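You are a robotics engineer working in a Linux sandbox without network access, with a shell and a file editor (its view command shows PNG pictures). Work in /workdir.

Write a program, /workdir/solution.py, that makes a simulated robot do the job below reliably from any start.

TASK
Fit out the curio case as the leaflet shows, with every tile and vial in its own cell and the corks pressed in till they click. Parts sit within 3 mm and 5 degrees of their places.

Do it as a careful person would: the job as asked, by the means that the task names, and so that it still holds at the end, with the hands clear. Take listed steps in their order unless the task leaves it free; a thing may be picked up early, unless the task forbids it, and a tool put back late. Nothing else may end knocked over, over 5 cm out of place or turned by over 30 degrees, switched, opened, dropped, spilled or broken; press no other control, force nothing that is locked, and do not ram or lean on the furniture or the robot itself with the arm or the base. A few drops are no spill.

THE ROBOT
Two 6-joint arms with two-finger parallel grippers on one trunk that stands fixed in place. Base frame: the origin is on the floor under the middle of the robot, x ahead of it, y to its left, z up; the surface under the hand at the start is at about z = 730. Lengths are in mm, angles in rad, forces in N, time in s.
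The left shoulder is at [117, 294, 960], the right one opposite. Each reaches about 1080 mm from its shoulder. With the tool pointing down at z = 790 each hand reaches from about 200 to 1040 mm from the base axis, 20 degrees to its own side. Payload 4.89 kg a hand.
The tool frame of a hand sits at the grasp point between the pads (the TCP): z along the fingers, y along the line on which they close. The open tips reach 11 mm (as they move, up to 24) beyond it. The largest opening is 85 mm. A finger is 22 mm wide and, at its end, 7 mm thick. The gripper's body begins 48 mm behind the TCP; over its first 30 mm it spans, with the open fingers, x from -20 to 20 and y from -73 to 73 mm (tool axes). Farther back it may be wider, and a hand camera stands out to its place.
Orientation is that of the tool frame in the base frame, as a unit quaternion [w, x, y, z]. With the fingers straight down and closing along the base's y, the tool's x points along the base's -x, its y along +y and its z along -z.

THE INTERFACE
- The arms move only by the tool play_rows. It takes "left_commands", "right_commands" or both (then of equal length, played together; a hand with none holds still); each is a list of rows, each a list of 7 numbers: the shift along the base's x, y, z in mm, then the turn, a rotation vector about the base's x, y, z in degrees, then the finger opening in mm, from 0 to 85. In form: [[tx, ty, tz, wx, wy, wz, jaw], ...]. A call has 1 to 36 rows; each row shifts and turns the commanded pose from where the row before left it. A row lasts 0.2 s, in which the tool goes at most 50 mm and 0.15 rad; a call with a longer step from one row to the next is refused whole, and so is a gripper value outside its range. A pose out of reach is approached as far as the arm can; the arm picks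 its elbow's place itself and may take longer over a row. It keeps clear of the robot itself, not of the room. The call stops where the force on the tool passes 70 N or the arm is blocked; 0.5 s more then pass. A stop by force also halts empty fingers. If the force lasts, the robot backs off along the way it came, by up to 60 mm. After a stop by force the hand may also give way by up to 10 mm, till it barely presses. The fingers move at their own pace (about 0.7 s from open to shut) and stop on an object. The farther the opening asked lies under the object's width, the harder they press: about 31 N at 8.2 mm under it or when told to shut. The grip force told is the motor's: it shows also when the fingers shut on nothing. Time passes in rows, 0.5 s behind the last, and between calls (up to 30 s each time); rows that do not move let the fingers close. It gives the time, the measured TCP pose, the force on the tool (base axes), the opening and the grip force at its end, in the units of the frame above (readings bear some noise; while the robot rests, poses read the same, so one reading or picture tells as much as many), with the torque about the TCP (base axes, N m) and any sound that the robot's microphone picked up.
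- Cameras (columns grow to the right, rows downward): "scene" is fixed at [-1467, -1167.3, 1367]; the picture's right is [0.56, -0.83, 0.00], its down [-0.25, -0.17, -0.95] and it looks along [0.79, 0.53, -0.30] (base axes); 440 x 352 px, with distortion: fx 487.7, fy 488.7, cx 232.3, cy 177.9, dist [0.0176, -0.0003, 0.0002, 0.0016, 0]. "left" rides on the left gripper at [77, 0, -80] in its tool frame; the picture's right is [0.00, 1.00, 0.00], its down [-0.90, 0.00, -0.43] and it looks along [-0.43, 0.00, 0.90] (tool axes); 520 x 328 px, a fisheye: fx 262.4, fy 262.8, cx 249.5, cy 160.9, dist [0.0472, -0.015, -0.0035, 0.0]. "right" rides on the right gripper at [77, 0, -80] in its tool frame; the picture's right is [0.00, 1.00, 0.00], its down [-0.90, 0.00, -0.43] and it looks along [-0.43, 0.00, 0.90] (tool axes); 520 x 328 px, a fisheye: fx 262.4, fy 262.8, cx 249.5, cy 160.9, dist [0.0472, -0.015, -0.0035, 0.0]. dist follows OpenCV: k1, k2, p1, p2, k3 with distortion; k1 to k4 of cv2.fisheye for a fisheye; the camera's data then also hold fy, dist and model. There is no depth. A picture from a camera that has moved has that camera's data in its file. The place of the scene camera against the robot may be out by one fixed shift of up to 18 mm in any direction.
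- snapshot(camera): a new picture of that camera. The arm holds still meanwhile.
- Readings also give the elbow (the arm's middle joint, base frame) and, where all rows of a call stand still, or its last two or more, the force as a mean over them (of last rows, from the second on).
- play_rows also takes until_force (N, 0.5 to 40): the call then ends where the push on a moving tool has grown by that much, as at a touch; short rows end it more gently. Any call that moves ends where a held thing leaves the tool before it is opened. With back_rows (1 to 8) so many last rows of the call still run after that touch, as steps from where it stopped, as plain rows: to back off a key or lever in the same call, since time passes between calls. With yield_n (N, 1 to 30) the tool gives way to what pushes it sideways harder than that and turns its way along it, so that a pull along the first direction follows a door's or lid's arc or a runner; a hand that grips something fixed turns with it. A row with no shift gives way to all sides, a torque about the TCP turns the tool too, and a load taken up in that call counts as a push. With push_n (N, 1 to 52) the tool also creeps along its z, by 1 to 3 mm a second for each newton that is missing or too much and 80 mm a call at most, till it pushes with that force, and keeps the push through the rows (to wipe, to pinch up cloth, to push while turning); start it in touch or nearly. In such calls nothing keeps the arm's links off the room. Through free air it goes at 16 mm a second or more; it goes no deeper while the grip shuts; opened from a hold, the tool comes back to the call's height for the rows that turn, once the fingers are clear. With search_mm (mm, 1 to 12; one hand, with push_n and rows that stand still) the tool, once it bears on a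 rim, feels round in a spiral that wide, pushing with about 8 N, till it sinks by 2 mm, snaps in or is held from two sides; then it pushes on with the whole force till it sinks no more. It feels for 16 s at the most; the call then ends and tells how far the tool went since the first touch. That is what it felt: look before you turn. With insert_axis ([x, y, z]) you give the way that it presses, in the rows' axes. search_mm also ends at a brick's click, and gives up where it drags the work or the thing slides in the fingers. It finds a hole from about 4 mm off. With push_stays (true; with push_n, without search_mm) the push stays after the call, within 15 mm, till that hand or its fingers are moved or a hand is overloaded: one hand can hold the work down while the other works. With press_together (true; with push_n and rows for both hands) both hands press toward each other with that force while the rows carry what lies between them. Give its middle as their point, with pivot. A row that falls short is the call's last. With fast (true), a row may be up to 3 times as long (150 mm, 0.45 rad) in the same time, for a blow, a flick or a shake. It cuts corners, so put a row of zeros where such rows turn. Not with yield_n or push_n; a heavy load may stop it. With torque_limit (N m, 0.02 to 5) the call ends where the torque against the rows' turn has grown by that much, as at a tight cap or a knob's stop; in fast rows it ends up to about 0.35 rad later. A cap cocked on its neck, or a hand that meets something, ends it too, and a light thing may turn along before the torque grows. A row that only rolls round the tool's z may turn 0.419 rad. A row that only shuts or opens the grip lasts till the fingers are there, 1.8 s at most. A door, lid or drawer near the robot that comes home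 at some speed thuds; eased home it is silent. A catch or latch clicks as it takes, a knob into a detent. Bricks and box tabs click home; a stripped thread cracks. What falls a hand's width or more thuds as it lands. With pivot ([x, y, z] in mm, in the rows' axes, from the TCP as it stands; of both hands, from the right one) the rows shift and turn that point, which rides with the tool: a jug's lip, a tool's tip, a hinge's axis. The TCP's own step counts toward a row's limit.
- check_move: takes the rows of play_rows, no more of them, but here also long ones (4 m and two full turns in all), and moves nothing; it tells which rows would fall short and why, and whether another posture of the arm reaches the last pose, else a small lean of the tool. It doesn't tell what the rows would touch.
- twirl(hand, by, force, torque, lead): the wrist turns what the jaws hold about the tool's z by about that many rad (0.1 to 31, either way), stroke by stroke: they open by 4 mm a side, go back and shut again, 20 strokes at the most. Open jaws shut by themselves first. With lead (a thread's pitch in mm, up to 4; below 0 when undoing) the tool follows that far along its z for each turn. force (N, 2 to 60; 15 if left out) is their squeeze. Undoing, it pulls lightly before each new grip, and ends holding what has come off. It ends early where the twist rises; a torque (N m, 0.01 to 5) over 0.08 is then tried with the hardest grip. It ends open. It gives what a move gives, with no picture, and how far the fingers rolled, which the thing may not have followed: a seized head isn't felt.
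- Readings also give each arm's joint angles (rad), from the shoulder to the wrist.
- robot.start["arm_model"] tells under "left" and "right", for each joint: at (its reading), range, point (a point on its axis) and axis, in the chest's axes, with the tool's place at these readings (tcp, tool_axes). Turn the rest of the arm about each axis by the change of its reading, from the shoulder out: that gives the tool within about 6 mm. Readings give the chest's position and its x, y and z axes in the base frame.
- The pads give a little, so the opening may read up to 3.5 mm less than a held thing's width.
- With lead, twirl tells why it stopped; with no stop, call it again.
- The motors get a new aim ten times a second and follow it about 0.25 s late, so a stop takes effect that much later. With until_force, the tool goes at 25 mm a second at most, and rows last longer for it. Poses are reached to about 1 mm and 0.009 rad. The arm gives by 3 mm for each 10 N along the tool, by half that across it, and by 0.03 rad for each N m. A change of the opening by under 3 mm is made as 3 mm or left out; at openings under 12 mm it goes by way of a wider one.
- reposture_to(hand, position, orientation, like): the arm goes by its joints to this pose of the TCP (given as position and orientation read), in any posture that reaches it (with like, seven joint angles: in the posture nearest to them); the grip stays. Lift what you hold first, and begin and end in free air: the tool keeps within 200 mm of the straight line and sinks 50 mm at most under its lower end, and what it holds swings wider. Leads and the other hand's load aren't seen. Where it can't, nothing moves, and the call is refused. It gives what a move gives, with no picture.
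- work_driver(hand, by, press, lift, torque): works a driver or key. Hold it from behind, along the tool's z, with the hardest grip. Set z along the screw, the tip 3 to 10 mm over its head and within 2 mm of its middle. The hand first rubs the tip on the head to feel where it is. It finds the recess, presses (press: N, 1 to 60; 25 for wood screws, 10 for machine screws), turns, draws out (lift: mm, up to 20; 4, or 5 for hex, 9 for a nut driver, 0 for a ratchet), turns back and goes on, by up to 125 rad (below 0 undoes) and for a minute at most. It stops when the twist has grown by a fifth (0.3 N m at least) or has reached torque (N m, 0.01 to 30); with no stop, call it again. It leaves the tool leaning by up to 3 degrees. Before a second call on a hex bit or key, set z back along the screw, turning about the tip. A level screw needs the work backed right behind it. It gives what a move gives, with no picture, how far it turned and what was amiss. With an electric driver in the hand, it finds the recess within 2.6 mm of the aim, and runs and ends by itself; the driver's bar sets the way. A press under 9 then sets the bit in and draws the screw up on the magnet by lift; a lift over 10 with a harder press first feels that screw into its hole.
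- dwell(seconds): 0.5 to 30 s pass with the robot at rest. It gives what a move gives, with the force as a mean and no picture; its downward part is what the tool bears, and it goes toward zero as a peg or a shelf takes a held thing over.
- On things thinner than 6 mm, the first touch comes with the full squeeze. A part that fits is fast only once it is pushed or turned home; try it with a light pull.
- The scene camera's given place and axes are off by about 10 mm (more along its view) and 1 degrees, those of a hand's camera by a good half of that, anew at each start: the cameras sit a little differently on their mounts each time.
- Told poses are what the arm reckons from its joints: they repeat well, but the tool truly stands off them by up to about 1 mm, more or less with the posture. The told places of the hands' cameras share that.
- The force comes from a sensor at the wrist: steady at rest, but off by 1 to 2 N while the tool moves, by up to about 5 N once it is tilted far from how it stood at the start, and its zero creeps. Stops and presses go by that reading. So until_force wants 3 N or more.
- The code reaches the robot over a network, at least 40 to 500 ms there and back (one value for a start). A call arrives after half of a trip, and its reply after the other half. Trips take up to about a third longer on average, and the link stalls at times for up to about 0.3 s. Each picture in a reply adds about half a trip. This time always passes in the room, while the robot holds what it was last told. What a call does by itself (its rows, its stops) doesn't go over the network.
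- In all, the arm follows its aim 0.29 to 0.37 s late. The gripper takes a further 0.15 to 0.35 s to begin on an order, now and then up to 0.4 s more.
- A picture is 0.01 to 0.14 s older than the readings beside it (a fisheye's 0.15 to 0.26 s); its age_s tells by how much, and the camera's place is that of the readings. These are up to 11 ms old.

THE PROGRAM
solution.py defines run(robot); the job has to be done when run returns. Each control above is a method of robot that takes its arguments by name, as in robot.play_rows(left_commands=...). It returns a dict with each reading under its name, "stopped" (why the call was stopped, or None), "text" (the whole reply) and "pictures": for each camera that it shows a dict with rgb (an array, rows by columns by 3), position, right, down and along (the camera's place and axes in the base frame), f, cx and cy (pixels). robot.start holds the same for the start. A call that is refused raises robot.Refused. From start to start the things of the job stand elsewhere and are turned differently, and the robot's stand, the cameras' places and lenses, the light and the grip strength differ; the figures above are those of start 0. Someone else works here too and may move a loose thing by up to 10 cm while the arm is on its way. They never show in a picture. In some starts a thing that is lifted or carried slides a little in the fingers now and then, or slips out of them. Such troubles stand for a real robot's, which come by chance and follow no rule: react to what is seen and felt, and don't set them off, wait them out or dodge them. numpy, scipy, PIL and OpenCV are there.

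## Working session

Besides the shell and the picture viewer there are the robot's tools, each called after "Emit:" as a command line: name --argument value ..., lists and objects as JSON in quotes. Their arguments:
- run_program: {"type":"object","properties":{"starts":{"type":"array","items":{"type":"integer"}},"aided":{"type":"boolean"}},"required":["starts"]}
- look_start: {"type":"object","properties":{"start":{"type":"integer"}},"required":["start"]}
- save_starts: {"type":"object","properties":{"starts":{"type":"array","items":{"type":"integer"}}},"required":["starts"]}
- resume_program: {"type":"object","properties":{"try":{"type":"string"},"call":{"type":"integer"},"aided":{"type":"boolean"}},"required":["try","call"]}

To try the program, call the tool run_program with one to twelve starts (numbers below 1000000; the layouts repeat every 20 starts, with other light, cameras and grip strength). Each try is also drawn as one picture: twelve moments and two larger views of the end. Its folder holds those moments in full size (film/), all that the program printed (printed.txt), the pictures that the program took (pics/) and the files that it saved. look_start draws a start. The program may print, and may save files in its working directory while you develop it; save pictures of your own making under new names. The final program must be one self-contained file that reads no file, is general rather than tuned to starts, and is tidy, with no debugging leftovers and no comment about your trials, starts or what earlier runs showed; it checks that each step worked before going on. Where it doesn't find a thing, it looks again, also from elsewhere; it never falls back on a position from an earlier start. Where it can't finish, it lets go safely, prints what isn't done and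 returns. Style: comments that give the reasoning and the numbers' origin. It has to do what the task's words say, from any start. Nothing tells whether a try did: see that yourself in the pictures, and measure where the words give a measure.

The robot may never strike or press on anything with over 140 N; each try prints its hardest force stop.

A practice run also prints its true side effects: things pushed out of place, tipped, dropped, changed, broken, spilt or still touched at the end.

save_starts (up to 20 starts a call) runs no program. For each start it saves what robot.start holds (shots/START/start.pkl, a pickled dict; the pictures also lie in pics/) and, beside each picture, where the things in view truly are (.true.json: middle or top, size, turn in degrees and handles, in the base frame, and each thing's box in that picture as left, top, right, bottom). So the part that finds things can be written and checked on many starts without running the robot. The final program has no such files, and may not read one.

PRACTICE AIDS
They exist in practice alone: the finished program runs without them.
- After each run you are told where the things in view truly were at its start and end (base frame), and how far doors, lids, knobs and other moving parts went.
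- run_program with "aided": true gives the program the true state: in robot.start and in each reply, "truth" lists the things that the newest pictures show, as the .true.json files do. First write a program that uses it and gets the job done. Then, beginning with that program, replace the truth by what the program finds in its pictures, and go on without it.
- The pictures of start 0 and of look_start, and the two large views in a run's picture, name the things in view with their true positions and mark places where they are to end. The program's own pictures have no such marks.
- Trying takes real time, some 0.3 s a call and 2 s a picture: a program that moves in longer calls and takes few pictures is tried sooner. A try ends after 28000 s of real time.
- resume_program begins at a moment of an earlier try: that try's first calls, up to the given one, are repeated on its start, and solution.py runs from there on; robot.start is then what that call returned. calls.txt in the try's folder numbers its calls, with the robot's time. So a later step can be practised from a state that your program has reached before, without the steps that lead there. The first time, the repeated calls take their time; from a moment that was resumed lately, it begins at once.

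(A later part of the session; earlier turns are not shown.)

```bash
cd /workdir; ls -la . src dev; wc -l src/*; cat dev/mk.sh; cat dev/devhead.py
```

```text
.:
total 136
drwxr-xr-x  9 agent agent  4096 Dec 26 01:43 .
drwxr-xr-x 22 root  root   4096 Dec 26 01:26 ..
drwxr-xr-x  2 agent agent  4096 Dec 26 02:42 __pycache__
drwxr-xr-x  2 agent agent  4096 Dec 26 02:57 dev
-rw-r--r--  1 agent agent   867 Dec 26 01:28 montage.py
drwxr-xr-x  2 agent agent  4096 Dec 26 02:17 pics
drwxr-xr-x 33 agent agent  4096 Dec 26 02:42 runs
drwxr-xr-x 30 agent agent  4096 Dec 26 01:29 shots
-rw-r--r--  1 agent agent 67975 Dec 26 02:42 solution.py
drwxr-xr-x  2 agent agent  4096 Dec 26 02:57 src
drwxr-xr-x  3 agent agent  4096 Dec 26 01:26 start0
-rw-r--r--  1 agent agent 28528 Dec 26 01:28 truths.txt

dev:
total 124
drwxr-xr-x 2 agent agent 4096 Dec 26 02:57 .
drwxr-xr-x 9 agent agent 4096 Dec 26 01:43 ..
-rw-r--r-- 1 agent agent 1965 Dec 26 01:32 base.py
-rw-r--r-- 1 agent agent 1910 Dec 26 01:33 cal0.py
-rw-r--r-- 1 agent agent 2019 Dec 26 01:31 cam.py
-rw-r--r-- 1 agent agent 2612 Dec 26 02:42 devhead.py
-rw-r--r-- 1 agent agent 3244 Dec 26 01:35 dims.py
-rwxr-xr-x 1 agent agent  174 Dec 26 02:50 ev.sh
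-rw-r--r-- 1 agent agent 1375 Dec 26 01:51 lib.py
-rw-r--r-- 1 agent agent  176 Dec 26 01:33 m5.npy
-rw-r--r-- 1 agent agent  176 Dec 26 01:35 m5b.npy
-rwxr-xr-x 1 agent agent  271 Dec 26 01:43 mk.sh
-rw-r--r-- 1 agent agent 1090 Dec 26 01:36 orth.py
-rw-r--r-- 1 agent agent  232 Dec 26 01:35 q5.npy
-rw-r--r-- 1 agent agent 1095 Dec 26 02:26 show.py
-rw-r--r-- 1 agent agent 1022 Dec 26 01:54 t1.py
-rw-r--r-- 1 agent agent 1070 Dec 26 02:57 t10.py
-rw-r--r-- 1 agent agent  743 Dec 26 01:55 t2.py
-rw-r--r-- 1 agent agent 1357 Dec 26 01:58 t3.py
-rw-r--r-- 1 agent agent 1044 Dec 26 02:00 t4.py
-rw-r--r-- 1 agent agent  456 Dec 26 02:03 t5.py
-rw-r--r-- 1 agent agent 1459 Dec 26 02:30 t6.py
-rw-r--r-- 1 agent agent  568 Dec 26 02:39 t7.py
-rw-r--r-- 1 agent agent 1787 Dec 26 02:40 t8.py
-rw-r--r-- 1 agent agent  405 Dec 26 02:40 t9.py
-rwxr-xr-x 1 agent agent  264 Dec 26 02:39 tr.sh
-rw-r--r-- 1 agent agent    1 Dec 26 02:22 x0.py
-rw-r--r-- 1 agent agent 1255 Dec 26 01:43 x1.py
-rw-r--r-- 1 agent agent 2873 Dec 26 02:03 x2.py
-rw-r--r-- 1 agent agent 3915 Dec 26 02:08 x3.py
-rw-r--r-- 1 agent agent  138 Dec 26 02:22 x4.py

src:
total 100
drwxr-xr-x 2 agent agent  4096 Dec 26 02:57 .
drwxr-xr-x 9 agent agent  4096 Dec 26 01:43 ..
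-rw-r--r-- 1 agent agent  3700 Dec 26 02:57 a_head.py
-rw-r--r-- 1 agent agent 14984 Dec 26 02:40 b_view.py
-rw-r--r-- 1 agent agent  9371 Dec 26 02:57 c_hand.py
-rw-r--r-- 1 agent agent  9227 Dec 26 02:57 d_case.py
-rw-r--r-- 1 agent agent  9152 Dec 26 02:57 e_parts.py
-rw-r--r-- 1 agent agent  4392 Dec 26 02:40 f_leaflet.py
-rw-r--r-- 1 agent agent  6888 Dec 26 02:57 f_lost.py
-rw-r--r-- 1 agent agent  4077 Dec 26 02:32 g_seat.py
-rw-r--r-- 1 agent agent 13072 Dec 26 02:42 h_job.py
  110 src/a_head.py
  290 src/b_view.py
  173 src/c_hand.py
  188 src/d_case.py
  175 src/e_parts.py
   73 src/f_leaflet.py
  114 src/f_lost.py
   85 src/g_seat.py
  266 src/h_job.py
 1474 total
#!/bin/bash
# build solution.py from the sources (+ an optional experiment that overrides run)
cat /workdir/src/[a-z]_*.py > /workdir/solution.py
if [ -n "$1" ]; then cat /workdir/dev/devhead.py "$@" >> /workdir/solution.py; fi
python3 -m py_compile /workdir/solution.py

import pickle, sys, builtins, traceback
np.set_printoptions(suppress=True,precision=2,linewidth=200)
U=np.array([1,1,0])/2**.5; V=np.array([1,-1,0])/2**.5
def W(u,v,z): return u*U+v*V+z*UP
def uvz(p): p=np.asarray(p); return np.stack([p@U,p@V,p[...,2]],-1)
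def desc(F): return f"{uvz(F[:3,3])} yaw {bearing(F[:3,0]):.2f} tilt {np.degrees(np.arccos(np.clip(F[2,2],-1,1))):.2f}"
LOG=[]; TAG=['']; JOB=[None]; TRACE=open('trace.txt','w')
def note(*a): builtins.print(*a,file=TRACE,flush=True)
def print(*a): builtins.print(*a); note('!!',*a)
def caller():
    f=sys._getframe(2); names=[]
    while f:
        n=f.f_code.co_name
        if n not in ('play','go','touch','trace','travel','swing_to','rise','set_jaw','look','wrapped','look_at'): names.append(n)
        f=f.f_back
    return names[0]
def look(self):
    rep=self.robot.snapshot(camera=self.side); p=dict(rep['pictures'][self.side]); job=JOB[0]
    p.update(tcp=self.at.copy(),R=self.tool[:3,:3].copy(),gap=self.gap,tag=caller(),m=self.mount_error.copy(),truth=rep.get('truth'),t=self.reply['t'])
    if job is not None and job.to_do:
        part=job.to_do[0]
        p.update(part=part.name,kind=type(part).__name__,frame=part.frame,seat=part.seat,case=job.case,held=getattr(job,'held',None))
    LOG.append(p); note(f"   look {len(LOG)-1} {p['tag']}")
    return self.view_of(rep)
Hand.look=look
_play=Hand.play
def play(self,steps,**o):
    out=_play(self,steps,**o); r=self.reply; c=caller()
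    if o or out or r.get('heard') or not np.any(steps) or c.startswith('seat'):
        note(f"   {r['t']:6.1f} {c:12s} uvz{uvz(self.at)} gap {self.gap:.1f} F{np.array([self.force@U,self.force@V,self.force[2]]).round(1)} {' '.join(f'{k[:5]}={v}' for k,v in o.items())} {("HIT" if "as much as was asked" in out else out[:120]) if out else ""} {r.get('heard') or ''}")
        if 'push_n' in o: note('      ',r['text'][:600].replace('\n',' | '))
    return out
Hand.play=play
_put=Job.put_in
def put_in(self,part):
    note('==',part.name); return _put(self,part)
Job.put_in=put_in
_init=Job.__init__
def init(self,robot): _init(self,robot); JOB[0]=self
Job.__init__=init
_fit=Part.fit
def fit(self,view,frame):
    f,s=_fit(self,view,frame)
    if sys._getframe(1).f_code.co_name not in('<listcomp>','sightings'): note(f"   fit {desc(f)} share {s:.2f}")
    return f,s
Part.fit=fit
def dump(**k): pickle.dump(dict(pics=LOG,**k),open('log.pkl','wb'))
_run=run
def run(robot):
    try: _run(robot)
    except Exception: print(traceback.format_exc()[-300:])
    finally:
        j=JOB[0]; dump(case=getattr(j,'case',None),sockets=getattr(j,'sockets',None))
```

```bash
cd /workdir; cat src/a_head.py src/b_view.py src/c_hand.py
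```

```text
"""Fit out the curio case as its leaflet shows."""
from itertools import permutations

import cv2
import numpy as np
from scipy.ndimage import gaussian_filter1d
from scipy.optimize import least_squares, linear_sum_assignment
from scipy.sparse import coo_matrix
from scipy.sparse.csgraph import dijkstra
from scipy.spatial import cKDTree
from scipy.spatial.transform import Rotation

# ----------------------------------------------------------------------------------------------
# The kit, in mm, as measured on calibrated close pictures. The case's frame lies in the middle of
# its rim, x along its length, z up.
# ----------------------------------------------------------------------------------------------
PITCH = 50.0                       # from cell to cell: 46 of room and 4 of divider
CASE_OUT = (106.0, 81.0)           # half sizes of the rim, outside ...
CASE_IN = (98.0, 73.0)             # ... and inside
FLOOR_Z, MAT_Z = -20.0, -24.0      # the case's floor and the mat it stands on
SOCKET_Z = -6.0                    # top of the white blocks that take the vials
SOCKET_HALF, RING_R, HOLE_R = 21.8, 17.7, 12.4
CELLS = [(x, y) for y in (PITCH, 0.0, -PITCH) for x in PITCH * np.array([1.5, 0.5, -0.5, -1.5])]
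LONG_HALF, SHORT_HALF = 101.0, 76.0
DIVIDER_T, DIVIDER_H = 4.0, 20.0
TILE_HALF, TILE_H = 22.0, 14.0
VIAL_R, VIAL_H = 12.0, 52.0
PIGMENT_R, PIGMENT_H, LABEL_FOOT = 10.8, 36.0, 17.0
CORK_R, CORK_H, CORK_HEAD = 8.7, 18.0, 10.0
WOOD_TINT, CORK_TINT = np.array([0.28, 0.0, -0.28]), np.array([0.33, 0.02, -0.35])
PLAN_SCALE = 0.445                 # of the leaflet's picture from above
TABLE_Z = 730.0                    # the task's rough figure; only where the first search starts
UP = np.array([0.0, 0.0, 1.0])


class Trouble(Exception):
    """A step has not worked out."""


# ----------------------------------------------------------------------------------------------
# Poses are 4 x 4 matrices; angles are in degrees.
# ----------------------------------------------------------------------------------------------
def pose(position=(0, 0, 0), rotation=None):
    out = np.eye(4)
    out[:3, 3] = position
    if rotation is not None:
        out[:3, :3] = rotation
    return out


def turn(*rotvec):
    return Rotation.from_rotvec(rotvec, degrees=True).as_matrix()


def rotvec_of(rotation):
    return Rotation.from_matrix(rotation).as_rotvec(degrees=True)


def flat_pose(x, y, z, yaw):
    return pose((x, y, z), turn(0, 0, yaw))


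def nudge(six):
    """The pose of three shifts and a rotation vector."""
    return pose(six[:3], turn(*six[3:]))


def moved(frame, shift):
    """The frame shifted along the base's axes."""
    return pose(frame[:3, 3] + shift, frame[:3, :3])


def carry(frame, points):
    return np.asarray(points, float) @ frame[:3, :3].T + frame[:3, 3]


def local(frame, points):
    return (np.asarray(points, float) - frame[:3, 3]) @ frame[:3, :3]


def bearing(vector):
    return np.degrees(np.arctan2(vector[1], vector[0]))


def wrap(angle, period=360.0):
    return (angle + period / 2) % period - period / 2


def heading(yaw):
    return turn(0, 0, yaw)[:, 0]


def tilt_of(axis):
    return np.degrees(np.arccos(np.clip(axis[2], -1, 1)))


def tool_axes(yaw, lean=0.0):
    """Fingers down, the camera looking toward yaw; lean swings the fingers that way too."""
    return turn(0, 0, yaw) @ turn(0, -lean, 0) @ np.diag([-1.0, 1.0, -1.0])


def tip_length(gap):
    """How far the fingertips reach beyond the TCP: they swing on 57 mm links, 24 shut, 11 open."""
    return np.sqrt(57.15 ** 2 - (gap / 2 - 5) ** 2) - 32.6


def box_corners(xs, ys, zs):
    return np.array([(x, y, z) for x in xs for y in ys for z in zs], float)


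# ----------------------------------------------------------------------------------------------
# Pictures
# ----------------------------------------------------------------------------------------------
class View:
    """A hand camera's fisheye picture with the pose that it was taken from."""

    def __init__(self, picture, tool, gap, mount_error):
        self.rgb = np.asarray(picture["rgb"], np.float32)
        self.focal = np.array([picture["f"], picture.get("fy", picture["f"])])
        self.centre = np.array([picture["cx"], picture["cy"]])
        self.dist = np.asarray(picture.get("dist", np.zeros(4)))[:4]
        u, _, vt = np.linalg.svd(np.stack([picture[k] for k in ("right", "down", "along")], 1))
        self.told = pose(picture["position"], u @ vt)
        self.tool, self.gap = tool, gap
        self.correct(mount_error)

    def correct(self, mount_error):
        self.camera = self.told @ mount_error
        self.eye = self.camera[:3, 3]
        self.clear = self.clear_pixels()

    def stretch(self, angle):
        return 1 + sum(k * angle ** (2 * i + 2) for i, k in enumerate(self.dist))

    def project(self, points, camera=None):
        camera = self.camera if camera is None else camera
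        seen = local(camera, points)
        off_axis = np.maximum(np.hypot(seen[..., 0], seen[..., 1]), 1e-9)
        # Beyond 1.3 rad, outside the picture, the lens polynomial would fold back.
        angle = np.arctan2(off_axis, seen[..., 2])
        scale = angle * self.stretch(np.minimum(angle, 1.3)) / off_axis
        return seen[..., :2] * scale[..., None] * self.focal + self.centre

    def rays(self, pixels):
        """Unit rays in the camera's own axes."""
        flat = (np.asarray(pixels, float) - self.centre) / self.focal
        radius = np.maximum(np.linalg.norm(flat, axis=-1), 1e-9)
        angle = radius
        for _ in range(6):
            angle = radius / self.stretch(angle)
        return np.concatenate([flat * (np.sin(angle) / radius)[..., None],
                               np.cos(angle)[..., None]], -1)

    def clear_pixels(self):
        """Where the picture shows the room: not the gripper, not the lens's black corners."""
        height, width = self.rgb.shape[:2]
        mask = np.zeros((height, width), np.uint8)
        cv2.circle(mask, tuple(int(c) for c in self.centre), int(1.08 * self.focal[0]), 1, -1)
        inner, tip = self.gap / 2, tip_length(self.gap)
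        finger = np.vstack([box_corners((-12, 12), (inner - 0.5, inner + 8), (tip + 1,)),
                            box_corners((-12, 12), (inner - 0.5, inner + 15), (tip - 10, tip - 42))])
        links = np.vstack([box_corners((-15, 15), (inner - 0.5, inner + 22), (tip - 40,)),
                           box_corners((-20, 20), (inner, inner + 33), (tip - 50,)),
                           box_corners((-20, 20), (min(inner, 10), 64), (-60,))])
        body = box_corners((-38, 38), (-45, 45), (-62, -70))
        for part in (finger, finger * (1, -1, 1), links, links * (1, -1, 1), body):
            # The middles of all edges go in too, since the lens bends straight lines.
            outline = self.project(carry(self.tool, (part[:, None] + part[None]).reshape(-1, 3) / 2))
            cv2.fillConvexPoly(mask, cv2.convexHull(np.round(outline).astype(np.int32)), 0)
        mask[:2], mask[-2:], mask[:, :2], mask[:, -2:] = 0, 0, 0, 0
        return mask

    def sample(self, pixels):
        """Colours at a two-dimensional array of pixels, and which of them are clear."""
        pixels = np.ascontiguousarray(pixels, np.float32)
        return (np.maximum(cv2.remap(self.rgb, pixels, None, cv2.INTER_CUBIC), 0),
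                cv2.remap(self.clear, pixels, None, cv2.INTER_NEAREST) > 0)

    def colours(self, points):
        """The colours of those points that can be seen."""
        colours, clear = self.sample(self.project(points)[None])
        return colours[clear]


class TopView:
    """A picture redrawn true to scale on a frame's x-y plane: columns along x, rows along y."""

    def __init__(self, view, frame, half_x, half_y, step=1.0):
        self.frame, self.step = frame, step
        self.x, self.y = np.meshgrid(np.arange(-half_x, half_x + step / 2, step),
                                     np.arange(-half_y, half_y + step / 2, step))
        self.points = carry(frame, np.stack([self.x, self.y, 0 * self.x], -1))
        self.rgb, self.clear = view.sample(view.project(self.points))

    def mean(self, image, shape, size):
        """At each place, the image's mean over shape(x, y), which reaches size mm from there."""
        ticks = np.arange(-np.ceil(size / self.step), np.ceil(size / self.step) + 1) * self.step
        kernel = shape(*np.meshgrid(ticks, ticks)).astype(np.float32)
        return cv2.filter2D(image.astype(np.float32), -1, kernel / kernel.sum())

    def ring_mean(self, image, inner, outer):
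        return self.mean(image, lambda x, y: (np.hypot(x, y) >= inner) & (np.hypot(x, y) <= outer),
                         outer)

    def against_ground(self):
        """Each place's brightness over that of the ground round it, and how unlike the ground it
        is, from 0 to 1. The ground is the median over 130 mm, wider than any part with its shadow."""
        filled = np.where(self.clear[..., None], self.rgb, np.median(self.rgb[self.clear], axis=0))
        ground = cv2.medianBlur(np.clip(filled, 0, 255).astype(np.uint8), int(65 / self.step) * 2 + 1)
        ratio = (brightness(self.rgb) + 4) / (brightness(ground) + 4)
        unlike = np.maximum(distance(tint(self.rgb), tint(ground + 0.0)) / 0.25, np.abs(np.log(ratio)) / 0.6)
        return ratio, np.minimum(unlike, 1.0)

    def peaks(self, score, least, apart, most):
        """Row and column of the score's highest peaks."""
        score, found = score.copy(), []
        while len(found) < most and score.max() > least:
            at = np.unravel_index(score.argmax(), score.shape)
            found.append(at)
            score[np.hypot(self.x - self.x[at], self.y - self.y[at]) < apart] = -np.inf
        return found


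def brightness(rgb):
    return rgb.mean(-1)


def tint(rgb):
    """A colour without its brightness, so that shade and exposure drop out."""
    return (rgb + 4) / (brightness(rgb)[..., None] + 4) - 1


def shade_free(rgb):
    """A colour as four numbers, in which shade counts for little."""
    return np.concatenate([tint(rgb), 0.4 * np.log(brightness(rgb) + 4)[..., None]], -1)


def distance(a, b):
    return np.linalg.norm(a - b, axis=-1)


# ----------------------------------------------------------------------------------------------
# Outlines, and fitting them to the edges in pictures. An outline is an array (n, 2, 3): points on
# a thing's edges, each with the edge's direction, running anticlockwise round the face it bounds.
# ----------------------------------------------------------------------------------------------
def line(start, end, spacing=2.5):
    start, end = np.array(start, float), np.array(end, float)
    length = distance(start, end)
    count = max(2, int(length / spacing))
    points = start + (np.arange(count)[:, None] + 0.5) / count * (end - start)
    return np.stack([points, np.tile((end - start) / length, (count, 1))], 1)


def rectangle(half_x, half_y, centre=(0, 0, 0), spacing=2.5, corner=2.0):
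    """Its four sides, short of the corners, which blur rounds off."""
    x, y, a, b = half_x, half_y, half_x - corner, half_y - corner
    sides = [((x, -b), (x, b)), ((a, y), (-a, y)), ((-x, b), (-x, -b)), ((-a, -y), (a, -y))]
    return np.vstack([line(np.r_[p, 0] + centre, np.r_[q, 0] + centre, spacing) for p, q in sides])


def circle(radius, centre=(0, 0, 0), count=40):
    angle = np.arange(count) * 2 * np.pi / count
    cos, sin = np.cos(angle), np.sin(angle)
    return np.stack([radius * np.stack([cos, sin, 0 * cos], 1) + centre,
                     np.stack([-sin, cos, 0 * cos], 1)], 1)


def box_outline(eye, half_x, half_y, height):
    """A box seen from the eye, above it: its top's far edges, its top's near edges, and the edges
    that end the side faces in view."""
    corners = np.array([(half_x, -half_y), (half_x, half_y), (-half_x, half_y), (-half_x, -half_y)])
    shows = [eye[0] > half_x, eye[1] > half_y, eye[0] < -half_x, eye[1] < -half_y]
    far, near, sides = ([np.zeros((0, 2, 3))] for _ in range(3))
    for i in range(4):
        start, end = np.r_[corners[i], 0], np.r_[corners[(i + 1) % 4], 0]
        length = distance(start, end)
        inset = (end - start) / length
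        foot = line(start + inset, end - inset, min(2.0, length / 12))
        (near if shows[i] else far).append(foot + [height * UP, 0 * UP])
        if shows[i]:
            sides.append(foot)
        if shows[i] != shows[i - 1]:
            ends = (start + (height - 1) * UP, start + UP)
            sides.append(line(*(ends if shows[i] else ends[::-1])))
    return np.vstack(far), np.vstack(near), np.vstack(sides)


def cylinder_outline(eye, radius, low, high, top_radius=None):
    """An upright cylinder's silhouette as seen from above, from the eye."""
    toward = bearing(eye)
    spread = np.degrees(np.arccos(radius / max(np.hypot(*eye[:2]), radius)))
    top, foot = circle(top_radius or radius, (0, 0, high)), circle(radius, (0, 0, low))
    near = np.abs(wrap(bearing(foot[:, 0].T) - toward)) < spread
    lines = [top[~near], foot[near]]
    if spread > 45:
        down, up = radius * heading(toward - spread), radius * heading(toward + spread)
        lines += [line(down + high * UP, down + low * UP), line(up + low * UP, up + high * UP)]
    return np.vstack(lines)


def place(frame, outline):
    return np.stack([carry(frame, outline[:, 0]), outline[:, 1] @ frame[:3, :3].T], 1)


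class Edges:
    """The edges that a picture shows within reach (mm) of an outline.

    Colours are read across the outline, from inside to outside, and the steepest step is the edge.
    If inside(colours) tells how much a colour is like the thing's own, only its fall counts.
    """

    def __init__(self, view, outline, reach, inside=None, least=3.0):
        points, along = outline[:, 0], outline[:, 1]
        sight = points - view.eye
        self.depth = np.linalg.norm(sight, axis=1)
        across = np.cross(sight, along)
        across /= np.linalg.norm(across, axis=1, keepdims=True)
        # Steps of a quarter pixel; two more pixels on each side feed the smoothing.
        step = np.median(self.depth) / view.focal[0] / 4
        count = int(reach / step) + 8
        offsets = np.arange(-count, count + 1) * step
        colours, clear = view.sample(view.project(points[:, None] + offsets[:, None] * across[:, None]))
        if inside is None:
            slope = np.linalg.norm(gaussian_filter1d(colours, 2.0, axis=1, order=1), axis=2)
        else:
            slope = -gaussian_filter1d(inside(colours), 2.0, axis=1, order=1)
        # Only true peaks count, and of two alike the nearer one.
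        peak = (slope >= np.roll(slope, 1, 1)) & (slope > np.roll(slope, -1, 1))
        merit = slope * peak * (np.abs(offsets) <= reach) * (1 - 0.4 * (offsets / reach) ** 2)
        rows, best = np.arange(len(points)), np.clip(merit.argmax(1), 1, 2 * count - 1)
        before, top, after = (slope[rows, best + k] for k in (-1, 0, 1))
        shift = 0.5 * (before - after) / np.minimum(before - 2 * top + after, -1e-6)
        self.view, self.outline, self.seen = view, outline, clear.all(1)
        self.across, self.slope, self.step = across, slope * clear, step
        self.found = self.seen & (merit[rows, best] * 4 > least)
        edge = points + (offsets[best] + np.clip(shift, -1, 1) * step)[:, None] * across
        rays = local(view.camera, edge)
        self.rays = rays / np.linalg.norm(rays, axis=1, keepdims=True)

    def votes(self, shifts):
        """How much edge lies under the outline for each of many ways to shift its points."""
        index = np.round((shifts * self.across).sum(-1) / self.step).astype(int) + self.slope.shape[1] // 2
        strength = np.sqrt(np.maximum(self.slope, 0))
        return strength[np.arange(len(strength)), np.clip(index, 0, strength.shape[1] - 1)].sum(-1)

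    def misses(self, outline, camera=None):
        """By how many mm the rays to the found edges pass the outline as it now lies."""
        camera = self.view.camera if camera is None else camera
        outline = outline[self.found]
        across = np.cross(outline[:, 0] - camera[:3, 3], outline[:, 1])
        across /= np.linalg.norm(across, axis=1, keepdims=True)
        return ((self.rays[self.found] @ camera[:3, :3].T) * across).sum(1) * self.depth[self.found]


def slide_outline(view, frame, outlines, reach, swing):
    """Try all shifts within reach, and turns within swing, in the frame's plane; keep the best.
    This does not get caught on the wrong one of two parallel edges, as a fit may."""
    ticks = np.linspace(-1, 1, 17)
    tries = box_corners(reach * ticks, reach * ticks, np.unique(swing * ticks[::2]))
    votes = np.zeros(len(tries))
    for outline, inside in outlines(view, frame):
        if len(outline):
            round_z = np.radians(np.cross(UP, outline[:, 0]))
            shifts = tries[:, None] * (1, 1, 0) + tries[:, None, 2:] * round_z
            edges = Edges(view, place(frame, outline), 1.5 * reach, inside)
            votes += edges.votes(shifts @ frame[:3, :3].T)
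    x, y, yaw = tries[votes.argmax()]
    return frame @ flat_pose(x, y, 0, yaw)


def fit_outline(views, frame, outlines, freedom, reaches, shift=None):
    """Move a frame till its outlines lie on the pictures' edges.

    outlines(view, frame) lists (outline in the frame, inside or None). freedom holds the spread
    expected of each of the six shifts and turns, 0 for none; shift(frame, six) applies them.
    Gives the frame and the share of the visible outline that lies on an edge.
    """
    shift = shift or (lambda base, six: base @ nudge(six))
    freedom = np.array(freedom, float)
    free, start, six, share = freedom > 0, frame, np.zeros(6), 0.0
    for reach in reaches:
        sets = [(outline, Edges(view, place(frame, outline), reach, inside))
                for view in views for outline, inside in outlines(view, frame) if len(outline)]
        seen = sum(edges.seen.sum() for _, edges in sets)
        if sum(edges.found.sum() for _, edges in sets) < 12:
            return frame, 0.0

        def misses(values):
            six[free] = values
            now = shift(start, six)
            return np.concatenate([edges.misses(place(now, outline)) for outline, edges in sets]
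                                  + [0.3 * values / freedom[free]])

        fit = least_squares(misses, six[free], loss="cauchy", f_scale=max(0.25, reach / 8))
        pixel = 4 * sets[0][1].step
        share = (np.abs(misses(fit.x)[:-free.sum()]) < max(0.6, 0.8 * pixel)).sum() / max(seen, 25)
        frame = shift(start, six)
    return frame, share


# ----------------------------------------------------------------------------------------------
# The arm
# ----------------------------------------------------------------------------------------------
class Hand:
    """One arm with its gripper, force sensor and camera."""

    def __init__(self, robot, side):
        self.robot, self.side, self.heard = robot, side, ""
        self.read(robot.start)
        self.aim = self.tool.copy()           # the commanded pose, as well as it is known
        self.jaw = min(85.0, self.gap)
        self.mount_error = np.eye(4)
        self.first_view = self.view_of(robot.start)
        self.mount = np.linalg.inv(self.tool) @ self.first_view.told
        model = robot.start["arm_model"][side]
        chest = pose(robot.start["chest position"], np.array(robot.start["chest axes"]).T)
        self.joint_points = carry(chest, model["point"])
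        self.joint_axes = np.array(model["axis"]) @ chest[:3, :3].T
        self.joint_zero, self.joint_range = np.array(model["at"]), np.array(model["range"])
        self.model_tool = chest @ pose(model["tcp"], np.array(model["tool_axes"]).T)

    def read(self, reply):
        w, x, y, z = reply[self.side + "_orientation"]
        self.tool = pose(reply[self.side + "_position"], Rotation.from_quat([x, y, z, w]).as_matrix())
        self.at = self.tool[:3, 3]
        self.gap = reply[self.side + "_finger_gap"]
        self.joints = np.array(reply[self.side + "_joint angles"])
        self.force = np.array(reply.get(self.side + "_mean force", reply[self.side + "_ft_force"]))
        self.moment = np.array(reply[self.side + "_moment"])
        self.heard += reply.get("heard") or ""
        self.reply = reply

    def view_of(self, reply):
        return View(reply["pictures"][self.side], self.tool, self.gap, self.mount_error)

    def look(self):
        return self.view_of(self.robot.snapshot(camera=self.side))

    # -- reach ---------------------------------------------------------------------------------
    def forward(self, joints):
        """The tool's pose at these joint angles, and how each joint would move it."""
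        link, axes, points = np.eye(4), [], []
        for point, axis, angle in zip(self.joint_points, self.joint_axes, joints - self.joint_zero):
            axes.append(link[:3, :3] @ axis)
            points.append(carry(link, point))
            rotation = cv2.Rodrigues(axis * angle)[0]
            link = link @ pose(point - rotation @ point, rotation)
        tool = link @ self.model_tool
        return tool, np.hstack([np.cross(axes, tool[:3, 3] - np.array(points)),
                                200 * np.array(axes)]).T

    def posture(self, target):
        """The joint angles for a pose, or None if it can't be reached with room to spare."""
        # Start as the arm stood at first, swung round to the target and with the wrist unwound.
        joints = self.joint_zero.copy()
        swing = np.radians(wrap(bearing(target[:3, 3] - self.joint_points[0])
                                - bearing(self.model_tool[:3, 3] - self.joint_points[0])))
        joints[0] += swing * self.joint_axes[0, 2]
        yaw = np.radians(bearing(target[:3, 1]) - bearing(self.model_tool[:3, 1]))
        joints[6] = wrap(joints[6] + (yaw - swing) * self.joint_axes[6, 2], 2 * np.pi)
        for _ in range(25):
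            tool, slopes = self.forward(joints)
            error = np.r_[target[:3, 3] - tool[:3, 3],
                          200 * cv2.Rodrigues(target[:3, :3] @ tool[:3, :3].T)[0].ravel()]
            if np.abs(error).max() < 0.5:
                low, high = self.joint_range.T
                room = np.minimum(joints - low, high - joints)[high > low]
                # An elbow nearly straight leaves no reach for corrections.
                return joints if room.min() > 0.12 and joints[3] > 0.35 else None
            step = slopes.T @ np.linalg.solve(slopes @ slopes.T + 100 * np.eye(6), error)
            joints += step * min(1.0, 0.4 / np.abs(step).max())
        return None

    def reaches(self, *targets):
        return all(self.posture(target) is not None for target in targets)

    # -- moves ---------------------------------------------------------------------------------
    def play(self, steps, **options):
        """Play steps (shift and turn) with the jaw as it is set; gives why they stopped, or None."""
        for first in range(0, len(steps), 36):
            part = np.array(steps[first:first + 36], float)
            rows = [[*map(float, step), float(self.jaw)] for step in part]
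            self.read(self.robot.play_rows(**{self.side + "_commands": rows}, **options))
            if self.reply["stopped"] or "push_n" in options:
                self.aim = self.tool.copy()
                return self.reply["stopped"]
            for step in part:
                self.aim = pose(self.aim[:3, 3] + step[:3], turn(*step[3:]) @ self.aim[:3, :3])
        return None

    def steps_to(self, target, start=None, speed=30.0):
        """Straight steps of at most speed mm and 7 degrees (a row allows 50 and 8.6)."""
        start = self.aim if start is None else start
        whole = np.r_[target[:3, 3] - start[:3, 3], rotvec_of(target[:3, :3] @ start[:3, :3].T)]
        count = int(np.ceil(max(np.linalg.norm(whole[:3]) / speed, np.linalg.norm(whole[3:]) / 7, 1)))
        return [whole / count] * count

    def go(self, *targets, speed=30.0):
        """Through free air along these poses, then at rest long enough for a sharp picture."""
        for way in (targets, targets[-1:]):
            stopped = self.trace(list(way), speed)
            if stopped:
                raise Trouble(f"the arm {stopped}")
            error = self.error(way[-1])
            if np.abs(error[:3]).max() < 3 and np.abs(error[3:]).max() < 2:
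                # Readings scatter round the commanded pose, so they slowly put its bookkeeping right.
                self.aim = pose(self.aim[:3, 3] - 0.3 * error[:3], turn(*(-0.3 * error[3:])) @ self.aim[:3, :3])
                return
            # After a push the commanded pose lay deeper than was known; in free air that shows.
            self.aim = self.tool.copy()
        raise Trouble("the arm fell short of its goal")

    def trace(self, poses, speed=30.0, **options):
        """Along these poses, with at least a row to each; gives why it stopped, or None."""
        steps = [step for start, end in zip([self.aim] + poses, poses) for step in self.steps_to(end, start, speed)]
        return self.play(steps + [np.zeros(6)] * 2, **options)

    def touch(self, target, force):
        """Slowly toward a pose, till the push has grown by that force; gives whether it has."""
        return bool(self.play(self.steps_to(target, speed=3.0), until_force=force))

    def rise(self, height):
        if self.aim[2, 3] < height - 2:
            self.go(moved(self.aim, (height - self.aim[2, 3]) * UP))

    def error(self, target):
        return np.r_[target[:3, 3] - self.at, rotvec_of(target[:3, :3] @ self.tool[:3, :3].T)]

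    def swing_to(self, target, via=(), speed=30.0):
        """Go to a pose by way of these points, turning as the joints would on their direct way,
        which keeps the wrist within its range."""
        goal = self.posture(target)
        if goal is None:
            raise Trouble("a pose is out of reach")
        points = np.vstack([self.aim[:3, 3], *via, target[:3, 3]])
        along = np.r_[0, np.cumsum(distance(points[1:], points[:-1]) + 1e-6)]
        count = int(max(along[-1] / speed, np.degrees(np.abs(goal - self.joints).max()) / 5)) + 1
        way = [pose([np.interp(share * along[-1], along, column) for column in points.T],
                    self.forward(self.joints + share * (goal - self.joints))[0][:3, :3])
               for share in np.arange(1, count) / count]
        if len(via) and not self.reaches(*way[::3]):
            return self.swing_to(target, (), speed)
        self.go(*way, target)

    def travel(self, target, clear_z):
        """Up to the height clear_z if below it, over to the target, and down to it."""
        self.rise(clear_z)
        self.swing_to(moved(target, max(0.0, clear_z - target[2, 3]) * UP))
        if target[2, 3] < clear_z:
            self.go(target)

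    def set_jaw(self, opening):
        # The fingers start up to 0.75 s late and need 0.7 s for their whole way.
        self.jaw = float(np.clip(opening, 0, 85))
        self.play([np.zeros(6)] * 7)

    def looking_at(self, point, range_, yaw, lean):
        """The tool's pose that has the point in the middle of the picture, range_ mm away."""
        axes = tool_axes(yaw, lean)
        return pose(point - axes @ (self.mount[:3, 3] + range_ * self.mount[:3, 2]), axes)

    def hull(self, gap):
        """Points on fingers, links, body, camera and wrist, in the tool's frame."""
        def block(*spans):
            return box_corners(*(np.linspace(*span, 5) for span in spans))

        tip = tip_length(gap)
        side = np.vstack([block((-11, 11), (gap / 2, gap / 2 + 7), (tip, tip - 40)),
                          block((-20, 20), (0, gap / 2 + 33), (tip - 50, -78))])
        return np.vstack([side, side * (1, -1, 1), block((-40, 40), (-45, 45), (-62, -150)),
                          block((57, 100), (-25, 25), (-65, -110)), block((-55, 55), (-55, 55), (-150, -280))])
```

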